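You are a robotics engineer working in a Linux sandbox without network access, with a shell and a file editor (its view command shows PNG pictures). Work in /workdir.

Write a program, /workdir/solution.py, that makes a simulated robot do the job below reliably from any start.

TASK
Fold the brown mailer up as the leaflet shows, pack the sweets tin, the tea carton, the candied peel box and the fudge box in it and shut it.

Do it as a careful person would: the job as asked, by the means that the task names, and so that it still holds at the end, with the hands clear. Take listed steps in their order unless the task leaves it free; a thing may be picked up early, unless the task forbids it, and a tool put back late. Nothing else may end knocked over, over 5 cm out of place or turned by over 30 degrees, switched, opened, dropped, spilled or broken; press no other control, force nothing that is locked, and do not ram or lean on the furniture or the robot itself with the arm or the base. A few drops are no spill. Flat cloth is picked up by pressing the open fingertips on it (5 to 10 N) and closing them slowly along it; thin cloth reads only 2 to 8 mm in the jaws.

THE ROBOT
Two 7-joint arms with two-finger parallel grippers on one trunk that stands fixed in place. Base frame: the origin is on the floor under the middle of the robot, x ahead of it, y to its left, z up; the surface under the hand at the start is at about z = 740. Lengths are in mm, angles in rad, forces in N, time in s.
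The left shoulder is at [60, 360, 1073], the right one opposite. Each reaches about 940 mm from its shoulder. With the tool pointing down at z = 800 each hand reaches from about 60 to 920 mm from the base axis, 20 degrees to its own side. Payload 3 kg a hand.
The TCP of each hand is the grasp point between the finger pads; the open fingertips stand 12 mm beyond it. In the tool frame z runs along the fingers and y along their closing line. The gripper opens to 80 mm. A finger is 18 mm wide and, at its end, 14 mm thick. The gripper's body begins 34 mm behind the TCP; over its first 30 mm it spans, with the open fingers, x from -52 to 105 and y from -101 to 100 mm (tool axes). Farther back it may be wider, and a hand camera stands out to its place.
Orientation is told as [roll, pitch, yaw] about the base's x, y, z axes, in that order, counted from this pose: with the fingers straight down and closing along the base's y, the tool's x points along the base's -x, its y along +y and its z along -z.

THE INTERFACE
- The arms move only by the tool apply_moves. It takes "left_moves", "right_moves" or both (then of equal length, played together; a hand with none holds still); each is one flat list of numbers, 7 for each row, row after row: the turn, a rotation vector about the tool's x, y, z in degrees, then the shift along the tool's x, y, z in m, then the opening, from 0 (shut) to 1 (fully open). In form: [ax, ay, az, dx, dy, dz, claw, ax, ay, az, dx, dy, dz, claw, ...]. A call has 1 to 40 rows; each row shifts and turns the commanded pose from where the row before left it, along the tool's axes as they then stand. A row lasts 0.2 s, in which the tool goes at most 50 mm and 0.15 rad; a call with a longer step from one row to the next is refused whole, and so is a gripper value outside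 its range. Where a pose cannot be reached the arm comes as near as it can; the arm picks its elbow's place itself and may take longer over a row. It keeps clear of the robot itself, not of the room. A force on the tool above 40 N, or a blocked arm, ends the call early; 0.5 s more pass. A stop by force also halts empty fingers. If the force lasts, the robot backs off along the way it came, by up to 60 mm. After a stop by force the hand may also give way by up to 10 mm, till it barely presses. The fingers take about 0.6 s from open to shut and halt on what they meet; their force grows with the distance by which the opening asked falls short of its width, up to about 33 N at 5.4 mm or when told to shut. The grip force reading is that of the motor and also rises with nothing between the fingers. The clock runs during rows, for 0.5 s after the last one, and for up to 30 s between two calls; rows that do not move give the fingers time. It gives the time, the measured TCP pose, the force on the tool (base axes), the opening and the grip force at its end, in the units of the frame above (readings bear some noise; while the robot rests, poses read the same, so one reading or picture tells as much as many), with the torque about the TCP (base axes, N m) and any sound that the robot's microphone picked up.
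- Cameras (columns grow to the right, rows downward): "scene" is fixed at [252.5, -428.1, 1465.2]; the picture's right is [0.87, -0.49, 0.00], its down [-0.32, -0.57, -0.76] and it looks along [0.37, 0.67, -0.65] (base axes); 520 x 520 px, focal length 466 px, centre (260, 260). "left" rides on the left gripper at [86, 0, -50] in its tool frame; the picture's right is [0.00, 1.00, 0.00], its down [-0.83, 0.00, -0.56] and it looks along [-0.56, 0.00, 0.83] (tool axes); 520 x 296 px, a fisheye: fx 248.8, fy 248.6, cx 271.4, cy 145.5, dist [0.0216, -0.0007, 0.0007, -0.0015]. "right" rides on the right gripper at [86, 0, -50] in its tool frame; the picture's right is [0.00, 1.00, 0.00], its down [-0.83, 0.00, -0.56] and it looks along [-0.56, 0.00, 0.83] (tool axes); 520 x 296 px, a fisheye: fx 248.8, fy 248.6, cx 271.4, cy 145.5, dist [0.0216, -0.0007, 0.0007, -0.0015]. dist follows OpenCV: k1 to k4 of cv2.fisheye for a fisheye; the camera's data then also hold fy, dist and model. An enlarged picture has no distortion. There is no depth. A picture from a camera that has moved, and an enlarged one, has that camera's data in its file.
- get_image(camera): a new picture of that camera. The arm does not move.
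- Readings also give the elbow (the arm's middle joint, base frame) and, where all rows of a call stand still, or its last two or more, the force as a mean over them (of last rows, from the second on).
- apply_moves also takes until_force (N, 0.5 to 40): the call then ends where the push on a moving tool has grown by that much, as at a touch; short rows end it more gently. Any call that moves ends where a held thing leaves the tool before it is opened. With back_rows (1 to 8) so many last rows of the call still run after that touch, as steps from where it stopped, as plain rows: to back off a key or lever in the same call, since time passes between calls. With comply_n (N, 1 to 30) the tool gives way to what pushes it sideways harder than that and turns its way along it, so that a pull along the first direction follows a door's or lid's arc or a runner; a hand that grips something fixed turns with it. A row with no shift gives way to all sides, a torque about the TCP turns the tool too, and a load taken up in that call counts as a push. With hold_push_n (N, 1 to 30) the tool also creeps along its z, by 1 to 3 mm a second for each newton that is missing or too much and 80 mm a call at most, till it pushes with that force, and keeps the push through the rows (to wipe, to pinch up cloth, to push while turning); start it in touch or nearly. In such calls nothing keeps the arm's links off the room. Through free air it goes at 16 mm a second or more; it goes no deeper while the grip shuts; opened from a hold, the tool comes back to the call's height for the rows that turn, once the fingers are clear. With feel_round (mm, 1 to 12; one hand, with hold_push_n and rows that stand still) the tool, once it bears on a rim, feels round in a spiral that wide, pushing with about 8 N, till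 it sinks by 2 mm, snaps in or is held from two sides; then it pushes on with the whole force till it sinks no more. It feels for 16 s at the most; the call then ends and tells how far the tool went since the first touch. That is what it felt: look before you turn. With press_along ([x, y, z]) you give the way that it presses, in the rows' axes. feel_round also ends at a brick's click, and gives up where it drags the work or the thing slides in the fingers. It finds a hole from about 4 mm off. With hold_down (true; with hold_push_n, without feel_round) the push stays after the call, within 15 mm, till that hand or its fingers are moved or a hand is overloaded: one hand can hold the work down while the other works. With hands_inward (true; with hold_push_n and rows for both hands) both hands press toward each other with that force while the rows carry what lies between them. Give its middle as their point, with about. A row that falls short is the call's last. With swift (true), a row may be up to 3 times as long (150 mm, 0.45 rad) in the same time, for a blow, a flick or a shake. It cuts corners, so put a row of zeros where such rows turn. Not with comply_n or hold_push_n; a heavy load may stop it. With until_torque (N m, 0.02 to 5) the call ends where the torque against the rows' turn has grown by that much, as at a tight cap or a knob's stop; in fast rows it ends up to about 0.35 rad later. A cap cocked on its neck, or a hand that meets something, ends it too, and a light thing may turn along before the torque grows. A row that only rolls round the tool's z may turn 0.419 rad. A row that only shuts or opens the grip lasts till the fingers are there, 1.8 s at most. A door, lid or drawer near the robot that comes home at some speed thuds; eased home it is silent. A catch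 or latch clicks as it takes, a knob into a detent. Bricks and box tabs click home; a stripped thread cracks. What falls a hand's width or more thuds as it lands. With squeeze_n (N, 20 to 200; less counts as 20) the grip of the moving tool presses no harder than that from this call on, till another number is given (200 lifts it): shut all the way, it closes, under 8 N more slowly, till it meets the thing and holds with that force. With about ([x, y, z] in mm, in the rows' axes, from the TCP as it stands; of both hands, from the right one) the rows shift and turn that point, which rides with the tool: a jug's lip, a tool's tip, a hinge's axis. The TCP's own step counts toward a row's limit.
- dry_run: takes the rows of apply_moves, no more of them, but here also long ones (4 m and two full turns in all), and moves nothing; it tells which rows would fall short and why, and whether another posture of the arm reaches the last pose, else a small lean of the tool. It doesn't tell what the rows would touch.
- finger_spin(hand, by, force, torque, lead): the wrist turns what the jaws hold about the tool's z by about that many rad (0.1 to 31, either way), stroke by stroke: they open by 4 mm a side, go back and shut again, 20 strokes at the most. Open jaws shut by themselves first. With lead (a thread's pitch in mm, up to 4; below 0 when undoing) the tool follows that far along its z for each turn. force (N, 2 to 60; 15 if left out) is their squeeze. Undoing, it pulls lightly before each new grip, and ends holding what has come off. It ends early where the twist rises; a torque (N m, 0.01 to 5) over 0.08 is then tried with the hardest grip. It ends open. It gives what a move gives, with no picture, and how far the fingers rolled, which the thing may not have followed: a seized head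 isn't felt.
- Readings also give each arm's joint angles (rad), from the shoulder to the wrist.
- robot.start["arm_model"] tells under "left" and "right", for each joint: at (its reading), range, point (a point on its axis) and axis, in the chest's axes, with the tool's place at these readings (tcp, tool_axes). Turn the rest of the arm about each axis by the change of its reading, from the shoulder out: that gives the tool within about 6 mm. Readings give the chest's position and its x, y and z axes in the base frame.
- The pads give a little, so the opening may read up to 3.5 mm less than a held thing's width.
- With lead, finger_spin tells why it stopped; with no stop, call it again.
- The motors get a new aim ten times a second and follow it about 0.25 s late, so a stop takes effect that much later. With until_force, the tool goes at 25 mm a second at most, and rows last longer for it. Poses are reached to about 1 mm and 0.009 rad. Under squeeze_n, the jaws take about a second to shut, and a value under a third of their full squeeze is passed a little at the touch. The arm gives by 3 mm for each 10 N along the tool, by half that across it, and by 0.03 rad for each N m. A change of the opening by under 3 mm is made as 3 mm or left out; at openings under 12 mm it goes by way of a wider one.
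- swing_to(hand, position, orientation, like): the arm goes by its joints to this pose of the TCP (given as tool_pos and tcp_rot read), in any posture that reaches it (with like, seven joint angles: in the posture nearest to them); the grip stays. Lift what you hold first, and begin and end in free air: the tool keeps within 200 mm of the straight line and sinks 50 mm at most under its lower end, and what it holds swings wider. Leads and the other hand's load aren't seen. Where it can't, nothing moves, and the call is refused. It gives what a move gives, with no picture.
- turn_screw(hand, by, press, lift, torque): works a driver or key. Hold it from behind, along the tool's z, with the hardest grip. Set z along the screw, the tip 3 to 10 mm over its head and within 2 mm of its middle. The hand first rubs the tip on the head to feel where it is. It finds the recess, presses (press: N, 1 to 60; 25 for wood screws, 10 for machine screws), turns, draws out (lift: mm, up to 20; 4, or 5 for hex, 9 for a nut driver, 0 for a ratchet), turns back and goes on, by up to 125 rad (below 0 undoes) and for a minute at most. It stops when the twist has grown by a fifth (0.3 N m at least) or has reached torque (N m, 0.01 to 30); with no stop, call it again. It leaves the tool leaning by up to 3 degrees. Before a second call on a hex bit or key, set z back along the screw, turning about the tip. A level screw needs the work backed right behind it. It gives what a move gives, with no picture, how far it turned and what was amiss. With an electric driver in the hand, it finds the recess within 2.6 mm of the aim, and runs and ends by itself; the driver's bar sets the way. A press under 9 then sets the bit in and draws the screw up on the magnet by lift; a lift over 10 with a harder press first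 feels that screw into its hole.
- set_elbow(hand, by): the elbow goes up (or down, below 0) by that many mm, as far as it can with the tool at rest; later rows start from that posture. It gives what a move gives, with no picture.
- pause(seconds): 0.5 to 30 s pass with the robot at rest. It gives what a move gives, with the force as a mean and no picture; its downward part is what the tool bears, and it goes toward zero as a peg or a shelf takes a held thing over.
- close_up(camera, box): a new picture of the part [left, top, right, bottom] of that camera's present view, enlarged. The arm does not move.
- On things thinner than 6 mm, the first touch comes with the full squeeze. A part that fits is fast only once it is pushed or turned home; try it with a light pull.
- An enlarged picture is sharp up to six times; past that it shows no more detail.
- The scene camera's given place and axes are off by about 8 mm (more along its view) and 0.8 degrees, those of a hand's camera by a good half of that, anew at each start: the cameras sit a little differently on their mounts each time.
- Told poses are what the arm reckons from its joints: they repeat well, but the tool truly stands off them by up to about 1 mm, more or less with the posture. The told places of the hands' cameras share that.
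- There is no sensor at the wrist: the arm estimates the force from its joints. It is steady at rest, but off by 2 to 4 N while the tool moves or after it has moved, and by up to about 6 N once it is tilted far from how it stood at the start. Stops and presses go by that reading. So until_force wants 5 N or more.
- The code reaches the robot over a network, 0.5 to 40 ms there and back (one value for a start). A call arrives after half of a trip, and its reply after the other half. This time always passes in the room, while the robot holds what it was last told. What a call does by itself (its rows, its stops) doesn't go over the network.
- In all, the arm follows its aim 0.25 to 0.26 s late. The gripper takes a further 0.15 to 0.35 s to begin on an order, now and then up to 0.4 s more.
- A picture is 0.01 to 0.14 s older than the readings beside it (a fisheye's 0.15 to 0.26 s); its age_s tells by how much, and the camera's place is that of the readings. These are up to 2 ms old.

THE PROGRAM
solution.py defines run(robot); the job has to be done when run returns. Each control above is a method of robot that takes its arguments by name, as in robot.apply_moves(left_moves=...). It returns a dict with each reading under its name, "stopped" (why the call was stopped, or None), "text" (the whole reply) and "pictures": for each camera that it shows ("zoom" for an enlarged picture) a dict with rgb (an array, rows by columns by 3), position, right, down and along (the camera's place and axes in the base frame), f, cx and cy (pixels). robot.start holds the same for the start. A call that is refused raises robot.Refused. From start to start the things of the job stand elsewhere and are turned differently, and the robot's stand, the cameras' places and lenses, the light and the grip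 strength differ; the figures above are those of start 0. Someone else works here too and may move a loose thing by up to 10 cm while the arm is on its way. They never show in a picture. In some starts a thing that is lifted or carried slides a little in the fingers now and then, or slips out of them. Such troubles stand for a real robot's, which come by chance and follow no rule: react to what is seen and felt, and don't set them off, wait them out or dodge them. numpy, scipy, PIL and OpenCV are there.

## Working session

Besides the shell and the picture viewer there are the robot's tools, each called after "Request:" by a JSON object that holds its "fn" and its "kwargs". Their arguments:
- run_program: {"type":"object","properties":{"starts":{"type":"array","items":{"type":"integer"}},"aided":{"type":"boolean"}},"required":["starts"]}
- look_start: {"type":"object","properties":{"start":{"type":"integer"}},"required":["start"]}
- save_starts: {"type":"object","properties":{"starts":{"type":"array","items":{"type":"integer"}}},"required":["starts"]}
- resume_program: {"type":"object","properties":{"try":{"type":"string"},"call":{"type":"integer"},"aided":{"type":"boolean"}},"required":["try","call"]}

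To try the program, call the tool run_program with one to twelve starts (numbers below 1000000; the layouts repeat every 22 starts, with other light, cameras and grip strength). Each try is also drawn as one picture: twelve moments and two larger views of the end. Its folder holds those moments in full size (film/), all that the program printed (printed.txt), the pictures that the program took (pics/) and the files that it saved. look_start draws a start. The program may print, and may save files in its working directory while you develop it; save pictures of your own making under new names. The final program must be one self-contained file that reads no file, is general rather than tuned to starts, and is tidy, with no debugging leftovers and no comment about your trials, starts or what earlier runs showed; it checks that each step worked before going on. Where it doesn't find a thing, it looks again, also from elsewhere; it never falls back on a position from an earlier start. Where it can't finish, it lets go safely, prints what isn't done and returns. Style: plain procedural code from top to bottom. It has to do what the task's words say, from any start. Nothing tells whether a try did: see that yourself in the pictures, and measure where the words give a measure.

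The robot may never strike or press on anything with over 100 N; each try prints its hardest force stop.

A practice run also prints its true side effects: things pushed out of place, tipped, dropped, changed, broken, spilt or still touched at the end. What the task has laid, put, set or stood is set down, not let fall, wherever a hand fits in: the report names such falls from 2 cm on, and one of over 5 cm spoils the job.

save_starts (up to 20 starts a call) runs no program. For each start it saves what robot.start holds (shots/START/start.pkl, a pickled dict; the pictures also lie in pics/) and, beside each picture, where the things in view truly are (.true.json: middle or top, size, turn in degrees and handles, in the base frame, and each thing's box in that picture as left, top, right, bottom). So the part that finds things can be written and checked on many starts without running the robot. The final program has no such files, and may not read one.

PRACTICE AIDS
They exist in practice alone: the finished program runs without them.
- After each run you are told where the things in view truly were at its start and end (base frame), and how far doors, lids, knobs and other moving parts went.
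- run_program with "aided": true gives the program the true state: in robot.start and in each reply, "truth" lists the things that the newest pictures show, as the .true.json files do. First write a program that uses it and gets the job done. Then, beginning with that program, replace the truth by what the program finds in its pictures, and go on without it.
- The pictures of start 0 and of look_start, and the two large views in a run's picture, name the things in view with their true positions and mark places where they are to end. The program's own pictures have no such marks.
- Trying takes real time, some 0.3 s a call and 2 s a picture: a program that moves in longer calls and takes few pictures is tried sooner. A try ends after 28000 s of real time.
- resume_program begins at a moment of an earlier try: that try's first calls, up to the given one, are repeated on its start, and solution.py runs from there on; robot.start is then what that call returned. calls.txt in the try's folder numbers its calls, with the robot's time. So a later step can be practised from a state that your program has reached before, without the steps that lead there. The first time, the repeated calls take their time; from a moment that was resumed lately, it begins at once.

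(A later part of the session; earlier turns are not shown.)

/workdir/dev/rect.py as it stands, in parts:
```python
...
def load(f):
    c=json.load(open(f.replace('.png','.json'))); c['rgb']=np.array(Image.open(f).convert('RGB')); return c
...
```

```bash
cd /workdir; ls; ls dev runs | head -100; cat dev/lib0.py; cat dev/ops.py
```

```text
__pycache__
dev
pics
runs
shots
solution.py
start0
dev:
e1.py
e10.py
e11.py
e12.py
e13.py
e14.py
e15.py
e2.py
e3.py
e4.py
e5.py
e6.py
e7.py
e8.py
e9.py
lib0.py
mk.sh
ops.py
rect.py
top.py

runs:
002_start0
003_start1
004_start2
005_start2
006_start2
007_start2
008_start2
009_start2
010_start2
011_start2
012_start2
013_start2
014_start2
015_start2
016_start2
017_start2
018_start2
019_start2
020_start2
021_start2
022_start2
023_start2
024_start2
025_start2
026_start2
027_start2
028_start2
029_start2
030_start2
031_start1
032_start1
033_start1
import numpy as np, time, pickle
from scipy.spatial.transform import Rotation as Rot
from PIL import Image
np.set_printoptions(precision=1, suppress=True, linewidth=200)
R0 = np.diag([-1., 1., -1.])
class S: pass
class Abort(Exception): pass
G = S()
def T_of(R, p):
    T = np.eye(4); T[:3,:3] = R; T[:3,3] = p; return T
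def meas(h, r=None):
    r = r or G.r
    return T_of(Rot.from_euler('xyz', r[h+'_tcp_rot']).as_matrix() @ R0, r[h+'_tool_pos'])
def init(robot):
    G.robot = robot; G.r = robot.start
    G.cmd = {h: meas(h) for h in ('left','right')}
    G.claw = {h: float(np.clip(G.r[h+'_opening']/80,0,1)) for h in ('left','right')}
def rz(d): return Rot.from_euler('z', d, degrees=True).as_matrix()
def ry(d): return Rot.from_euler('y', d, degrees=True).as_matrix()
def rx(d): return Rot.from_euler('x', d, degrees=True).as_matrix()
def interp(A, B, t):
    rv = Rot.from_matrix(A[:3,:3].T @ B[:3,:3]).as_rotvec()
    return T_of(A[:3,:3] @ Rot.from_rotvec(rv*t).as_matrix(), A[:3,3]*(1-t)+B[:3,3]*t)
def nsteps(A, B, step, turn=0.14):
    a = np.linalg.norm(Rot.from_matrix(A[:3,:3].T @ B[:3,:3]).as_rotvec())
    return max(1, int(np.ceil(max(np.linalg.norm(A[:3,3]-B[:3,3])/step, a/turn)-1e-6)))
def row(A, B, claw):
    D = np.linalg.inv(A) @ B
    return list(np.degrees(Rot.from_matrix(D[:3,:3]).as_rotvec())) + list(D[:3,3]/1000) + [float(claw)]
def move(step=40, claw=None, turn=0.14, **kw):
    """left=[T or (T,claw mm),...]"""
    paths = {h: kw.pop(h) for h in ('left','right') if h in kw}
    paths = {h: (p if isinstance(p, list) else [p]) for h, p in paths.items()}
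    if claw is not None:
        for h in paths: G.claw[h] = (claw[h] if isinstance(claw, dict) else claw)/80
    n = max(len(p) for p in paths.values())
    seq = {h: [(G.cmd[h], G.claw[h])] for h in paths}
    for i in range(n):
        goal = {}
        for h in paths:
            g = paths[h][min(i,len(paths[h])-1)]
            goal[h] = (g[0], g[1]/80) if isinstance(g, tuple) else (g, seq[h][-1][1])
        k = max(nsteps(seq[h][-1][0], goal[h][0], step, turn) for h in paths)
        for h in paths:
            A,c = seq[h][-1]
            seq[h] += [(interp(A, goal[h][0], (j+1)/k), float(np.clip(c+(goal[h][1]-c)*(j+1)/k,0,1))) for j in range(k)]
    m = len(next(iter(seq.values())))-1
    for a in range(0, m, 40):
        b = min(m, a+40)
        args = {h+'_moves': [float(v) for j in range(a,b) for v in row(seq[h][j][0], seq[h][j+1][0], seq[h][j+1][1])] for h in paths}
        G.r = G.robot.apply_moves(**args, **kw); G.n+=1
        for h in paths: G.cmd[h], G.claw[h] = seq[h][b]
        open('log.txt','a').write(repr({k:v for k,v in G.r.items() if k not in('pictures','truth','text')})+'\n')
        ex=[l for l in G.r['text'].split('\n') if l and not l.startswith(('clock','left_','right_','chest','left joints','right joints'))]
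        if ex and not G.r['stopped']: print('   NOTE', ex)
        if G.r['stopped']:
            print('STOPPED', G.r['stopped'], ex)
            for h in G.cmd: G.cmd[h] = meas(h)
            if 'limit' in G.r['stopped'] or 'block' in G.r['stopped']: st('fail'); raise Abort()
            break
        for h in paths:
            e = meas(h)[:3,3]-G.cmd[h][:3,3]
            if np.linalg.norm(e) > 5+0.35*np.linalg.norm(G.r[h+'_force']):
                print('SHORT', h, e); st('fail'); raise Abort()
    return G.r
G.n=0
def truth(name, r=None):
    for t in (r or G.r).get('truth', []):
        if t['name'] == name: return t
def angles(r=None):
    return {t['name'][13:]: t['now'] for t in (r or G.r).get('truth', []) if 'now' in t and t['name'].startswith('brown')}
def show(tag=''):
    r = G.r
    s = f"[{tag}] t={r['clock']}"
    for h in ('left','right'):
        s += f" | {h[0]} err {meas(h)[:3,3]-G.cmd[h][:3,3]} F {np.array(r[h+'_force'])} o {r[h+'_opening']}"
    print(s)
def mp(x, y, z, yaw=0, tx=0, ty=0):
    """fingertip middle at box-frame x,y,z; yaw 0 = camera toward -y of box, fingers closing along box x"""
    R = rx(tx) @ ry(ty) @ rz(yaw+90) @ R0
    return G.B @ T_of(R, np.array([x,y,z]) - 12*R[:,2])
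def tip(h):
    return (np.linalg.inv(G.B) @ meas(h) @ [0,0,12,1])[:3]
def st(tag='', keys=None):
    r = G.r; s = f"[{tag}] t={r['clock']}"
    for h in ('left','right'):
        if tip(h)[2]<230 or h in getattr(G,'show',()): s += f" |{h[0]} {tip(h)} F{np.round(G.B[:3,:3].T@np.array(r[h+'_force'])).astype(int)} o{r[h+'_opening']:.1f}/{r[h+'_gripper_force']:.0f}"
    a = angles()
    s += ' '+' '.join(f"{''.join(w[0] for w in k.split())}={v:.0f}" for k,v in a.items() if abs(v)>0.4)
    m = truth('brown mailer')
    if m: s += f" M{(np.linalg.inv(G.B)@(m['centre']+[1]))[:3]} {m['yaw']:.0f}/{m['tilt']}"
    print(s)
def setB(x,y,yaw): G.B = T_of(rz(yaw), [x,y,740])
def proj(c,P):
    d=np.array(P)-np.array(c['position']); return c['f']*(d@c['right'])/(d@c['along'])+c['cx'], c['f']*(d@c['down'])/(d@c['along'])+c['cy']
G.ims=[]
def snap(x=0,y=0,z=30,w=90):
    sc = G.sc; u,v = proj(sc,(G.B@[x,y,z,1])[:3])
    u=np.clip(u,w,520-w); v=np.clip(v,w,520-w)
    G.ims.append(G.robot.close_up(camera='scene', box=[int(u-w),int(v-w),int(u+w),int(v+w)])['pictures']['zoom']['rgb'])
def sheet(name='sheet.png', n=3):
    ims=list(G.ims)
    while len(ims)%n: ims.append(np.zeros_like(ims[0]))
    Image.fromarray(np.vstack([np.hstack(ims[i:i+n]) for i in range(0,len(ims),n)])).save(name)
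def cs(a): return np.cos(np.radians(a)), np.sin(np.radians(a))
def dry(**paths):
    args={}
    for h,p in paths.items():
        seq=[G.cmd[h]]+(p if isinstance(p,list) else [p])
        args[h+'_moves']=[float(v) for j in range(len(seq)-1) for v in row(seq[j],seq[j+1],G.claw[h])]
    return G.robot.dry_run(**args)

def run(robot):
    init(robot); G.sc=robot.start['pictures'].get('scene') or robot.get_image(camera='scene')['pictures']['scene']
    try: main(robot)
    except Abort: print('aborted')
    if G.ims: sheet()
def trueB():
    m=truth('brown mailer'); yaw=m['yaw']; c=np.array(m['centre'][:2])
    setB(c[0],c[1],yaw)
OTHER={'left':'right','right':'left'}
SG={'left':-1,'right':1}
def ang(name):
    return angles().get(name)
def look():
    G.robot.get_image(camera='scene'); 
def up(h,dz):
    T=G.cmd[h].copy(); T[2,3]+=dz; return T
def back(h,d,T=None):
    return (G.cmd[h] if T is None else T)@T_of(np.eye(3),[0,0,-d])
def park(h,z=230):
    return mp(SG[h]*180,0,z,SG[h]*60)
def wall_grip(h,x,th=90,lean=0,d=38,dz=0):
    c,s=cs(th)
    return mp(x,-59-d*c,1.5+d*s+dz,SG[h]*90,90-th,SG[h]*lean)
def edge(th,L=61.5):
    c,sn=cs(th); return -59-L*c-1.5*sn, 1.5+L*sn-1.5*c
def front_lift(H='left'):
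    L=OTHER[H]; s=SG[H]
    hold=lambda dz,dy=0: mp(s*60,45+dy,3+9*np.sin(np.radians(25))+dz,s*90,0,s*25)
    pin=lambda y,z: mp(-s*60,y-14,z,-s*90)
    move(**{H:hold(80),L:pin(-126,80)},claw={H:80,L:0})
    move(**{H:hold(5),L:pin(-126,5)},step=20)
    move(**{H:hold(-10,-2),L:pin(-126,-3)},step=2.5); st('hold')
    z0=tip(L)[2]
    move(**{L:[pin(-126,z0-0.8),pin(-120.5,z0-0.8),pin(-120.5+8,z0-2)],H:[hold(-10,-2),hold(-10,-2),hold(-10,-5)]},step=1.5); st('pre')
    for ths in ((5,10,15,20),(25,30,35),(40,45,50)):
        P=[]
        for th in ths:
            ye,ze=edge(th,61.5-np.interp(th,(0,50),(8,6)))
            P.append(pin(ye,z0-1.5+ze))
        move(**{L:P},step=5); st(f'th{th}')
    move(**{L:[pin(-112,45),pin(-128,35),pin(-128,3)],H:hold(-8,-2)},step=15); st('rel')
    P=[]
    for th in (10,15,20,30,40,50,60,70,80,88):
        ye,ze=edge(th); P.append(pin(ye+np.interp(th,(10,40,90),(2,4,4)),z0+max(2,ze-12)))
    move(**{L:P},step=6); st(f'th{th}')
    move(**{L:pin(-112,55)},step=15); st('rel')
    move(**{H:hold(30),L:pin(-125,100)},step=20); st('up')
    move(**{H:[hold(150),park(H)],L:pin(-100,150)})
def front_twist(h,th0,x):
    if th0<45: raise Abort()
    g=lambda th,dz=0: wall_grip(h,x,th,0,38,dz)
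    move(**{h:[back(h,70,g(th0)),g(th0)]},claw=40,step=25); st('at')
    move(**{h:[g(th0)]*4},claw=0); st('grip')
    move(**{h:[g(90,-1.5),g(105,-1.5),g(114,-1.5)]},turn=0.08); st('twist')
    move(**{h:[g(100,-1),g(90,0)]},turn=0.08); st('back')
    move(**{h:[g(90)]*3},claw=40); st('open')
def about(T,p,R):
    """turn pose T by box-frame rotation R about box-frame point p"""
    p=np.array(p,float); return G.B@T_of(R,p-R@p)@np.linalg.inv(G.B)@T
def rep(tag,*names):
    a=angles(); print(tag,G.r['clock'],{n:a.get(n) for n in names})
def ear_pose(h,al,sy,rho=38,z=28,tx=0,lean=10):
    s=SG[h]; c,sn=cs(al)
    e=np.array([c,-sy*sn]); n=np.array([sn,sy*c])
    p=np.array([90,sy*59])+rho*e+(1.5+9*abs(n[0])+14*abs(n[1]))*n
    return mp(s*p[0],p[1],z,s*90,tx,s*lean)
def front_ear(h,top=150):
    P=lambda al: ear_pose(h,al,-1,tx=10*min(1,max(al,0)/90))
    move(**{h:[back(h,70,P(-12)),P(-12)]},claw=0,step=30); st('ear0')
    move(**{h:[P(a) for a in np.arange(0,top+1,15)]},step=12); st('ear1')
    G.r=G.robot.pause(seconds=4)
    move(**{h:[P(top-20),P(top-45),P(top-70),up(h,0)@np.eye(4)][:3]},step=15); st('ear2')
    move(**{h:back(h,70)})
def side_pose(h,uA,z,w,y=-8,ty=0):
    """uA: pad plane of the inner finger"""
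    return (mp(SG[h]*(uA+w/2),y,z,0,0,SG[h]*ty),w)
def cam(h):
    r=G.robot.get_image(camera=h); im=r['pictures'][h]['rgb']; G.r['truth']=r.get('truth',[])
    G.ims.append(np.vstack([im,np.zeros((520-296,520,3),np.uint8)]) if any(i.shape[0]==520 for i in G.ims) else im)
def side_wall(h,hold):
    H=OTHER[h]; s=SG[h]
    A=lambda u,z,w=0,**k: side_pose(h,u,z,w,**k)
    def arc(th,w=0,r=126,low=10,ty=15):
        c,sn=cs(th); u=93+r*c+1.5*sn; z=1.5+r*sn
        c2,s2=cs(ty); d=14+w/2
        return (mp(s*(u+d*c2-low*s2),-8,z-d*s2-low*c2,0,0,s*ty),w)
    rolled=about(hold,[-s*93,0,0],ry(-s*14))
    move(**{h:[A(232,120),A(234,18,ty=15)],H:[rolled,rolled]},step=30); cam(H); st('rolled')
    move(**{h:[A(224,20,ty=15),arc(16)],H:[rolled,hold]},step=5); cam(H); st('engaged')
    move(**{h:[arc(t) for t in (24,32,40)]},step=12); cam(H); st('40')
    move(**{h:[arc(50,10),arc(60,25),arc(70,44,ty=8),arc(80,44,low=25,ty=0)]},step=12); cam(H); st('80')
    move(**{h:[A(109,88,44)]},step=12); cam(H); st('raised')
    move(**{h:[A(98,84,44),A(89,78,44)]},step=5); cam(H); st('over1')
    move(**{h:[A(80,70,44),A(72,66,44)]},step=5); cam(H); st('over2')
    move(**{h:[A(64,60,44),A(62,42,44)]},step=6); cam(H); st('down')
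    move(**{h:[A(67.5,27,44)]},step=6); cam(H); st('down2')
    for w in (30,20,14,11):
        move(**{h:[A(89.5-w/2,27,w)]*3}); st(f'w{w}')
    cam(H)
    move(**{h:[A(89.5-15,27,30)]*3}); st('open')
    move(**{h:[A(89.5-15,90,30)]},step=20); cam(H); st('away')
def press_pose(h,x,y,dz,dy=0,lean=25):
    s=SG[h]
    return mp(x,y+dy,3+9*np.sin(np.radians(lean))+dz,s*90,0,s*lean)
def front_pad(H='left'):
    L=OTHER[H]; s=SG[H]
    hold=lambda dz,dy=0: press_pose(H,s*60,45,dz,dy)
    def pad(y,z,w=80,tx=4,lean=0):
        c,sn=cs(tx); return (mp(-s*55,y+w/2*c,z+w/2*sn,-s*90,tx,-s*lean),w)
    move(**{H:hold(80),L:pad(-127,80)},claw={H:80,L:80})
    move(**{H:hold(5),L:pad(-127,6)},step=20)
    move(**{H:hold(-8,-2),L:pad(-127,-1.5)},step=2.5); st('hold')
    z0=tip(L)[2]-40*np.sin(np.radians(4))
    move(**{L:[pad(-127,z0-0.5),pad(-120.5,z0-0.5),pad(-120.5+4,z0-1)],H:[hold(-8,-2),hold(-8,-2),hold(-8,-4)]},step=1.5); st('pre')
    for ths in ((5,10,15),(20,25,30),(35,40,45)):
        P=[]
        for th in ths:
            ye,ze=edge(th,61.5-4)
            P.append(pad(ye,z0-1+ze))
        move(**{L:P},step=5); st(f'th{th}')
    P=[]
    for th,w,low,tx,lean in ((55,60,6,4,5),(65,45,10,3,10),(75,30,13,2,15),(85,16,15,0,20)):
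        ye,ze=edge(th); P.append(pad(ye,ze-low,w,tx,lean))
    g=wall_grip(L,-s*55,90,25,46)
    move(**{L:P+[(g,10),(g,0),(g,0)],H:hold(-6,-2)},step=10); st('grip')
    move(**{H:hold(30)},step=20); st('up')
    move(**{H:[hold(100),park(H)]})
def twist(L,top=122):
    s=SG[L]
    g=lambda th,dz=0: wall_grip(L,s*55,th,25,46,dz)
    move(**{L:[g(90,-2),g(105,-2),g(top,-2)]},turn=0.1); cam(L); st('twist')
    G.r=G.robot.pause(seconds=3)
    move(**{L:[g(105,-2),g(90,0)]},turn=0.1); st('back')
def base_pose(L,th,phi):
    s=SG[L]
    return about(wall_grip(L,s*55,phi,25,46),[0,59,1.5],rx(-th))
def raise_base(L,top=58):
    H=OTHER[L]; s=SG[H]
    hold=lambda dz,dy=0: press_pose(H,s*50,137,dz,dy)
    move(**{H:[hold(100),hold(5)]},claw=80,step=30)
    move(**{H:[hold(-5,-2)]},step=2.5); st('press')
    f=lambda th: base_pose(L,th,np.interp(th,(0,30,60),(90,65,58)))
    move(**{L:[f(t) for t in np.linspace(10,top,6)]},step=15); cam(L); st('raised')
    G.r=G.robot.pause(seconds=1.5)
    move(**{L:[f(t) for t in np.linspace(top-10,0,6)]},step=15); st('lowered')
    move(**{H:[hold(3),mp(s*50,110,60,s*90,0,s*25),mp(s*70,60,130,s*90,0,s*25)]},step=15); cam(H); st('free')
```

```bash
cd /workdir; cat dev/e13.py; echo -----; cat dev/e14.py; echo ----; cat dev/rect.py; cat runs/033_start1/printed.txt
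```

```text
def main(robot):
    setB(566,153,-94)
    g=lambda dz=0: wall_grip('right',40,90,25,42,dz)
    h='left';H='right'
    A=lambda u,z,w=0,**k: side_pose(h,u,z,w,**k)
    G.cmd['right']=g(-3); G.cmd['left']=A(67.5,27,44)[0]; G.claw={'left':44/80,'right':0}
    def Pn(u,ty,cl=0,z=37):
        c,s=cs(ty)
        return (mp(-(u-9*s),-8,z-9*c,0,0,-ty),cl)
    move(**{h:[Pn(84,-10,30)]*2}); st('a')
    move(**{h:[Pn(88,-10,0)]*4}); st('b')
    for ty in (8,0,-5,-10,-14):
        move(**{h:[Pn(89.5,ty)]*2}); cam(H); st(f'{ty}')
    move(**{h:[Pn(89.5,-14,30)]*3}); cam(H); st('open')
    move(**{h:[Pn(89.5,-5,30),A(89.5-15,90,30)]},step=20); cam(H); st('away')
-----
def main(robot):
    trueB()
    T=G.cmd['left'].copy(); T[0,3]=max(T[0,3],450); T[1,3]=min(T[1,3],380)
    move(left=T,step=30); print(G.r['left_elbow'],G.r['left_joint angles'])
    move(left=mp(-160,0,230,-60),right=park('right')); print(G.r['left_elbow'],G.r['left_joint angles'])
    front_pad('left')
    twist('right')
    raise_base('right')
----
import numpy as np, cv2, json
from PIL import Image
def load(f):
    c=json.load(open(f.replace('.png','.json'))); c['rgb']=np.array(Image.open(f).convert('RGB')); return c
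def project(c,P):
    d=P-np.array(c['position']); x=d@np.array(c['right']); y=d@np.array(c['down']); z=d@np.array(c['along'])
    if c.get('model')=='fisheye':
        r=np.hypot(x,y)+1e-9; th=np.arctan2(r,z); k=c['dist']; td=th*(1+k[0]*th**2+k[1]*th**4+k[2]*th**6+k[3]*th**8)
        return c['f']*td*x/r+c['cx'], c['fy']*td*y/r+c['cy']
    return c['f']*x/z+c['cx'], c['f']*y/z+c['cy']
def rectify(c,cx,cy,yaw,xr,yr,s,z=743):
    a=np.radians(yaw); X,Y=np.meshgrid(np.arange(xr[0],xr[1],1/s),np.arange(yr[1],yr[0],-1/s))
    P=np.stack([cx+X*np.cos(a)-Y*np.sin(a),cy+X*np.sin(a)+Y*np.cos(a),np.full_like(X,z)],-1)
    u,v=project(c,P)
    return cv2.remap(c['rgb'],(u-0.5).astype('f4'),(v-0.5).astype('f4'),cv2.INTER_CUBIC)
def grid(im,xr,yr,s,step=20):
    im=im.copy()
    for x in range(int(np.ceil(xr[0]/step))*step,xr[1],step):
        for y in range(int(np.ceil(yr[0]/step))*step,yr[1],step):
            cv2.circle(im,(int((x-xr[0])*s),int((yr[1]-y)*s)),1,(255,0,0),-1)
        cv2.putText(im,str(x),(int((x-xr[0])*s)-10,12),0,0.4,(255,255,0))
    for y in range(int(np.ceil(yr[0]/step))*step,yr[1],step):
        cv2.putText(im,str(y),(0,int((yr[1]-y)*s)+4),0,0.4,(255,255,0))
    return im
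[-12.0, 404.0, 1389.0] [0.262, -0.496, -0.293, 2.564, -0.159, 1.061, 0.08]
[56.8, 401.8, 1396.9] [0.595, -0.314, -0.417, 2.635, -0.175, 0.801, -0.908]
[hold] t=10.0 |l [-60.3  44.5   6.6] F[ 1  1 24] o80.0/0 |r [ 55.4 -88.    1.3] F[ 0 -1  0] o80.0/0  M[0. 0. 1.] -100/0
[pre] t=12.4 |l [-60.6  44.6   6.6] F[ 0  7 24] o80.0/0 |r [ 55.1 -80.6   1.2] F[  4 -10   2] o80.0/0  M[-0.2  1.   1. ] -100/0
[th15] t=14.1 |l [-60.7  44.8   6.6] F[ 1  8 24] o80.0/0 |r [ 56.  -78.9  13.4] F[ 3 -6 -3] o80.0/0 fw=11 M[0.8 1.2 1. ] -100/0
[th30] t=15.8 |l [-60.7  45.    6.6] F[ 1  9 23] o80.0/0 |r [ 56.1 -73.6  28.2] F[ 3 -9 -1] o80.0/0 fw=26 M[0.6 2.1 1. ] -99/0
[th45] t=17.6 |l [-60.7  45.    6.6] F[ 1  8 24] o80.0/0 |r [ 56.3 -65.2  41.7] F[ 6 -9  2] o80.0/0 fw=40 M[0.6 2.1 1. ] -99/0
STOPPED stopped in row 3 (left hand): the force on the tool passed its limit at 40 N (the readings are from after the stop); the commanded pose is now the measured one ['stops so far: 1, the hardest at 40 N', 'stopped in row 3 (left hand): the force on the tool passed its limit at 40 N (the readings are from after the stop); the commanded pose is now the measured one']
[fail] t=18.7 |l [-60.8  46.3   7.1] F[1 0 2] o80.0/0 |r [ 55.6 -67.7  49. ] F[ 3  0 -1] o29.8/0 fw=24 low=1 lbe=1 llw=1 M[ 0.8 18.4  2. ] -94/0
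aborted
```

View /workdir/runs/003_start1/leaf.png

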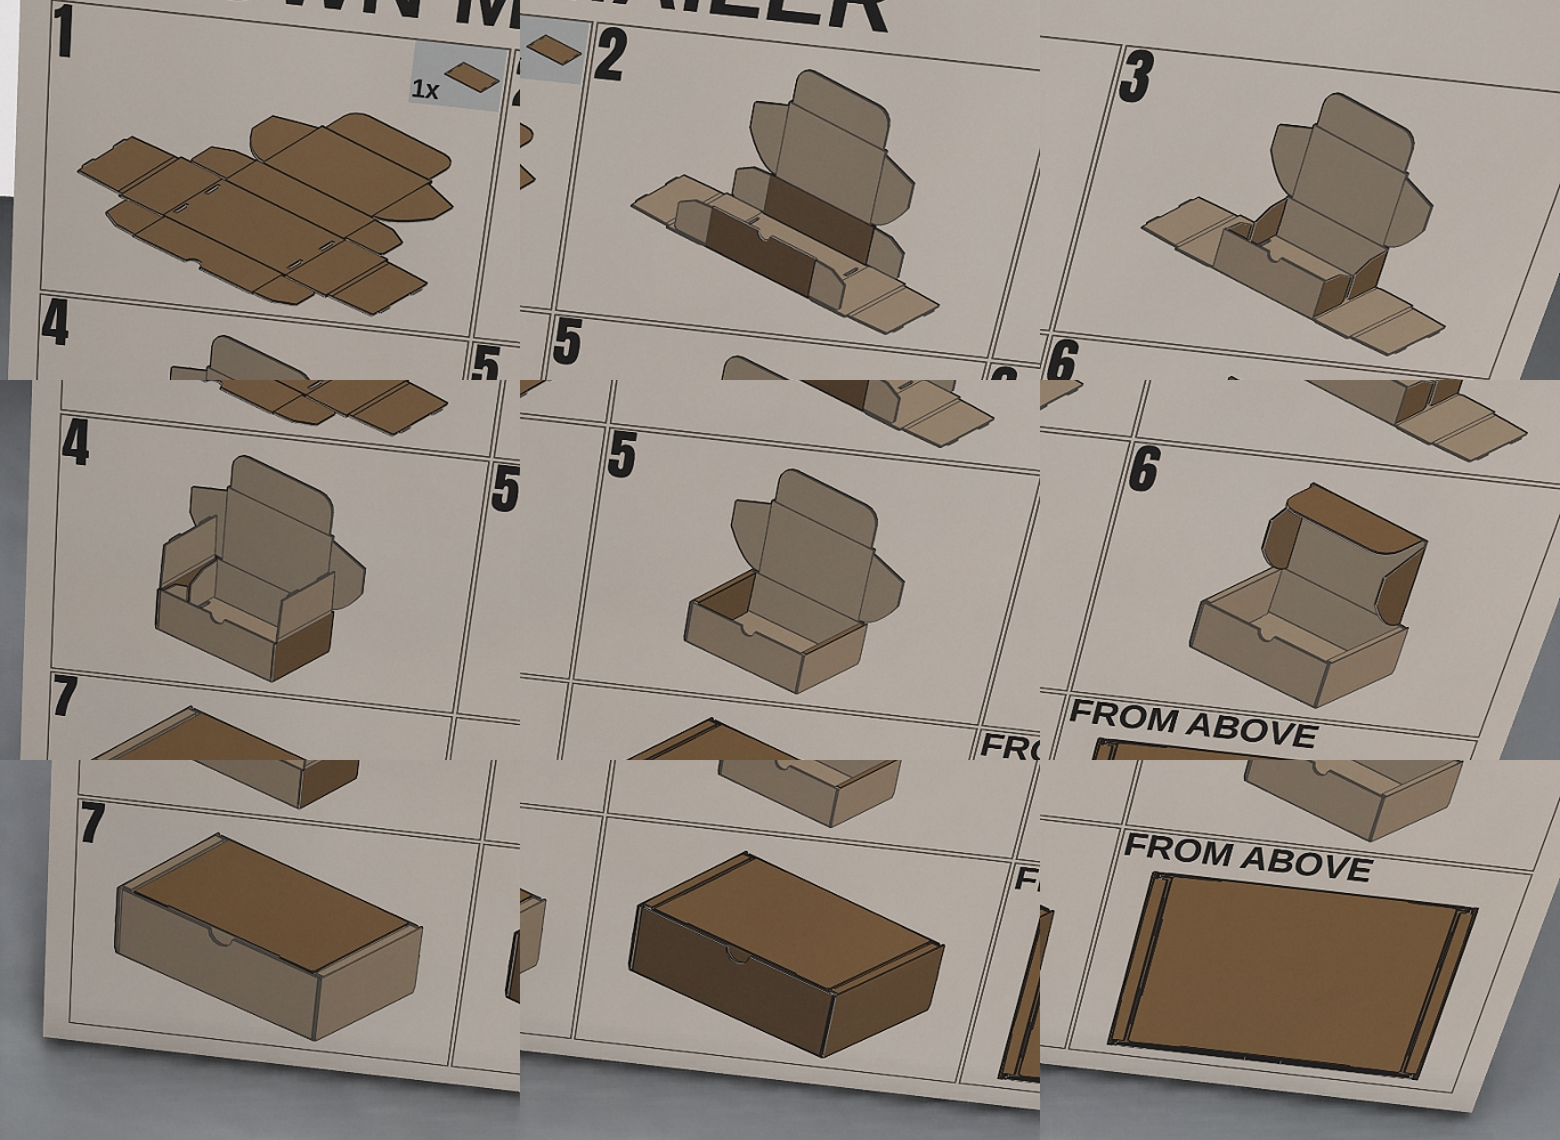

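View /workdir/start0/pics/000_scene.png

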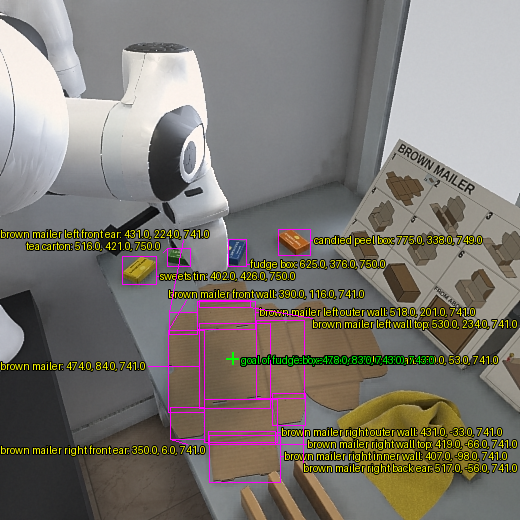

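```bash
cd /workdir; cat dev/e15.py; ls -la dev; cat runs/033_start1/calls.txt; ls runs/033_start1 runs/033_start1/film; cat dev/mk.sh
```

```text
def main(robot):
    for k,v in G.r.items():
        if k.startswith('left'): print(k,v)
    trueB(); print(park('left'))
total 96
drwxr-xr-x 2 agent agent 4096 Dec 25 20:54 .
drwxr-xr-x 8 agent agent 4096 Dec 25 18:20 ..
-rw-r--r-- 1 agent agent  850 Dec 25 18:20 e1.py
-rw-r--r-- 1 agent agent 1165 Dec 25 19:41 e10.py
-rw-r--r-- 1 agent agent  999 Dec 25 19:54 e11.py
-rw-r--r-- 1 agent agent  174 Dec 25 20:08 e12.py
-rw-r--r-- 1 agent agent  659 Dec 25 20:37 e13.py
-rw-r--r-- 1 agent agent  350 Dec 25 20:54 e14.py
-rw-r--r-- 1 agent agent  122 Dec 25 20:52 e15.py
-rw-r--r-- 1 agent agent 1028 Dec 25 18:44 e2.py
-rw-r--r-- 1 agent agent 1062 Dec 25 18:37 e3.py
-rw-r--r-- 1 agent agent 1378 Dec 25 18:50 e4.py
-rw-r--r-- 1 agent agent 1314 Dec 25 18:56 e5.py
-rw-r--r-- 1 agent agent 1137 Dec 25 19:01 e6.py
-rw-r--r-- 1 agent agent 1067 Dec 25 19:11 e7.py
-rw-r--r-- 1 agent agent 1160 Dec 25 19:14 e8.py
-rw-r--r-- 1 agent agent  223 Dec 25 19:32 e9.py
-rw-r--r-- 1 agent agent 6005 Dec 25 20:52 lib0.py
-rwxr-xr-x 1 agent agent   93 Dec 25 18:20 mk.sh
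-rw-r--r-- 1 agent agent 6718 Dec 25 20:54 ops.py
-rw-r--r-- 1 agent agent 1375 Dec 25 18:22 rect.py
-rw-r--r-- 1 agent agent  747 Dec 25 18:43 top.py
1 2.0 s apply_moves
2 5.1 s apply_moves
3 6.9 s apply_moves
4 8.3 s apply_moves
5 10.0 s apply_moves
6 12.4 s apply_moves
7 14.1 s apply_moves
8 15.8 s apply_moves
9 17.6 s apply_moves
10 18.7 s apply_moves
runs/033_start1:
calls.txt
film
film.png
log.txt
pics
printed.txt
solution.py

runs/033_start1/film:
00_0s.png
01_0s.png
02_5s.png
03_5s.png
04_5s.png
05_12s.png
06_12s.png
07_18s.png
08_18s.png
09_18s.png
10_19s.png
11_19s.png
#!/bin/bash
cd /workdir/dev; cat "$@" > ../solution.py; python3 -m py_compile ../solution.py
```

```bash
cd /workdir; cat dev/top.py; python3 -c "
import json
for s in range(20):
    t=json.load(open([f for f in __import__('glob').glob(f'shots/{s}/pics/*scene.true.json')][0]))
    t=t['things'] if isinstance(t,dict) and 'things' in t else t
    print(s,[(x['name'][:9],[int(v) for v in (x.get('centre') or x.get('top'))[:2]],x.get('yaw')) for x in t if not x['name'].startswith('brown mailer ') and not x['name'].startswith('goal')])
"
```

```text
import sys,pickle; sys.path.insert(0,'dev')
from rect import *
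ims=[]
for i in [0,1,2,3,6,7,9,11,12,13,16,18]:
    s=pickle.load(open(f'shots/{i}/start.pkl','rb'))
    c=s['pictures']['scene']
    xr=(-700,700); yr=(150,1150); sc=0.42
    im=rectify(c,0,0,-90,xr,yr,sc,740)
    for sy in (360,-360):
        cv2.circle(im,(int((-sy-xr[0])*sc),int((yr[1]-60)*sc)),int(790*sc),(255,0,0) if sy>0 else (0,0,255),1)
    for x in range(200,1150,100):
        for y in range(-700,700,100): cv2.circle(im,(int((-y-xr[0])*sc),int((yr[1]-x)*sc)),2 if (x==500 and y==0) else 1,(255,255,0),-1)
    cv2.putText(im,str(i),(5,20),0,0.7,(0,255,0),2)
    ims.append(im)
Image.fromarray(np.vstack([np.hstack(ims[i:i+3]) for i in range(0,12,3)])).save('pics/a.png')
0 [('brown mai', [474, 84], -110.0), ('sweets ti', [402, 426], -148.0), ('tea carto', [516, 421], -43.0), ('candied p', [775, 338], -84.0), ('fudge box', [625, 376], 46.0)]
1 [('brown mai', [434, 127], -100.0), ('sweets ti', [633, 286], -161.0), ('tea carto', [424, 451], 10.0), ('candied p', [514, 452], -110.0), ('fudge box', [674, 453], 148.0)]
2 [('brown mai', [563, 153], -95.0), ('sweets ti', [544, 437], -1.0), ('tea carto', [644, 496], 43.0), ('candied p', [753, 469], 83.0), ('fudge box', [745, 365], 179.0), ('holder si', [567, -185], -90.0)]
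3 [('brown mai', [483, 257], -78.0), ('sweets ti', [398, 614], 36.0), ('tea carto', [526, 605], -81.0), ('candied p', [636, 611], 126.0), ('fudge box', [610, 477], 104.0), ('holder si', [467, -85], -90.0), ('holder si', [421, -85], -90.0), ('holder si', [375, -85], -90.0)]
4 [('brown mai', [512, 138], -94.0), ('sweets ti', [727, 327], 27.0), ('tea carto', [656, 502], -172.0), ('candied p', [506, 443], -76.0), ('fudge box', [786, 435], 158.0), ('holder si', [521, -185], -90.0), ('holder si', [567, -185], -90.0), ('holder si', [475, -185], -90.0)]
5 [('brown mai', [518, 119], -86.0), ('sweets ti', [437, 539], -26.0), ('tea carto', [450, 412], 154.0), ('candied p', [604, 364], 148.0), ('fudge box', [546, 528], 145.0)]
6 [('brown mai', [497, 153], -37.0), ('sweets ti', [428, 394], 53.0), ('tea carto', [401, 521], 87.0), ('candied p', [532, 490], -78.0), ('fudge box', [650, 528], -11.0)]
7 [('brown mai', [670, 107], 20.0), ('sweets ti', [487, 434], 136.0), ('tea carto', [794, 498], 18.0), ('candied p', [626, 461], -33.0), ('fudge box', [758, 399], -88.0), ('holder si', [475, -235], -90.0)]
8 [('brown mai', [485, 157], -102.0), ('sweets ti', [551, 457], -47.0), ('tea carto', [676, 316], -123.0), ('candied p', [775, 293], 22.0), ('fudge box', [714, 434], -126.0)]
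9 [('brown mai', [408, 125], -118.0), ('sweets ti', [452, 483], 135.0), ('tea carto', [575, 464], 3.0), ('candied p', [614, 247], -63.0), ('fudge box', [474, 391], 156.0)]
10 [('brown mai', [486, 70], -111.0), ('sweets ti', [458, 418], -6.0), ('tea carto', [593, 450], -167.0), ('candied p', [608, 344], 64.0), ('fudge box', [752, 388], 167.0)]
11 [('brown mai', [373, 152], -101.0), ('sweets ti', [634, 483], -75.0), ('tea carto', [682, 384], -118.0), ('candied p', [470, 471], 93.0), ('fudge box', [543, 373], 20.0)]
12 [('brown mai', [552, -346], -137.0), ('sweets ti', [700, -66], 157.0), ('tea carto', [766, 4], -50.0), ('candied p', [863, -293], 97.0), ('fudge box', [846, -113], -148.0), ('holder si', [305, -567], -135.0)]
13 [('brown mai', [443, 171], -153.0), ('sweets ti', [317, 517], -66.0), ('tea carto', [555, 521], 147.0), ('candied p', [560, 403], 128.0), ('fudge box', [401, 422], -80.0)]
14 [('brown mai', [468, 124], -109.0), ('sweets ti', [412, 448], -130.0), ('tea carto', [711, 418], -86.0), ('candied p', [599, 446], 144.0), ('fudge box', [690, 531], 75.0)]
15 [('brown mai', [418, 155], -92.0), ('sweets ti', [337, 406], -115.0), ('tea carto', [447, 463], 132.0), ('candied p', [666, 384], 106.0), ('fudge box', [552, 399], -94.0)]
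16 [('brown mai', [589, -349], -165.0), ('sweets ti', [840, -138], -135.0), ('tea carto', [869, -42], 133.0), ('candied p', [749, -11], -108.0), ('fudge box', [843, -251], 144.0)]
17 [('brown mai', [440, 164], -101.0), ('sweets ti', [428, 457], 76.0), ('tea carto', [628, 462], -138.0), ('candied p', [612, 355], 176.0), ('fudge box', [756, 414], -176.0)]
18 [('brown mai', [535, 90], -72.0), ('sweets ti', [402, 455], -6.0), ('tea carto', [414, 338], -155.0), ('candied p', [592, 313], -103.0), ('fudge box', [697, 381], -148.0), ('holder si', [467, -235], -90.0)]
19 [('brown mai', [514, 139], -127.0), ('sweets ti', [491, 375], 162.0), ('tea carto', [506, 478], -90.0), ('candied p', [650, 467], -75.0), ('fudge box', [769, 449], 81.0)]
```

```bash
cd /workdir; python3 dev/top.py
```

```text
(no output)
```

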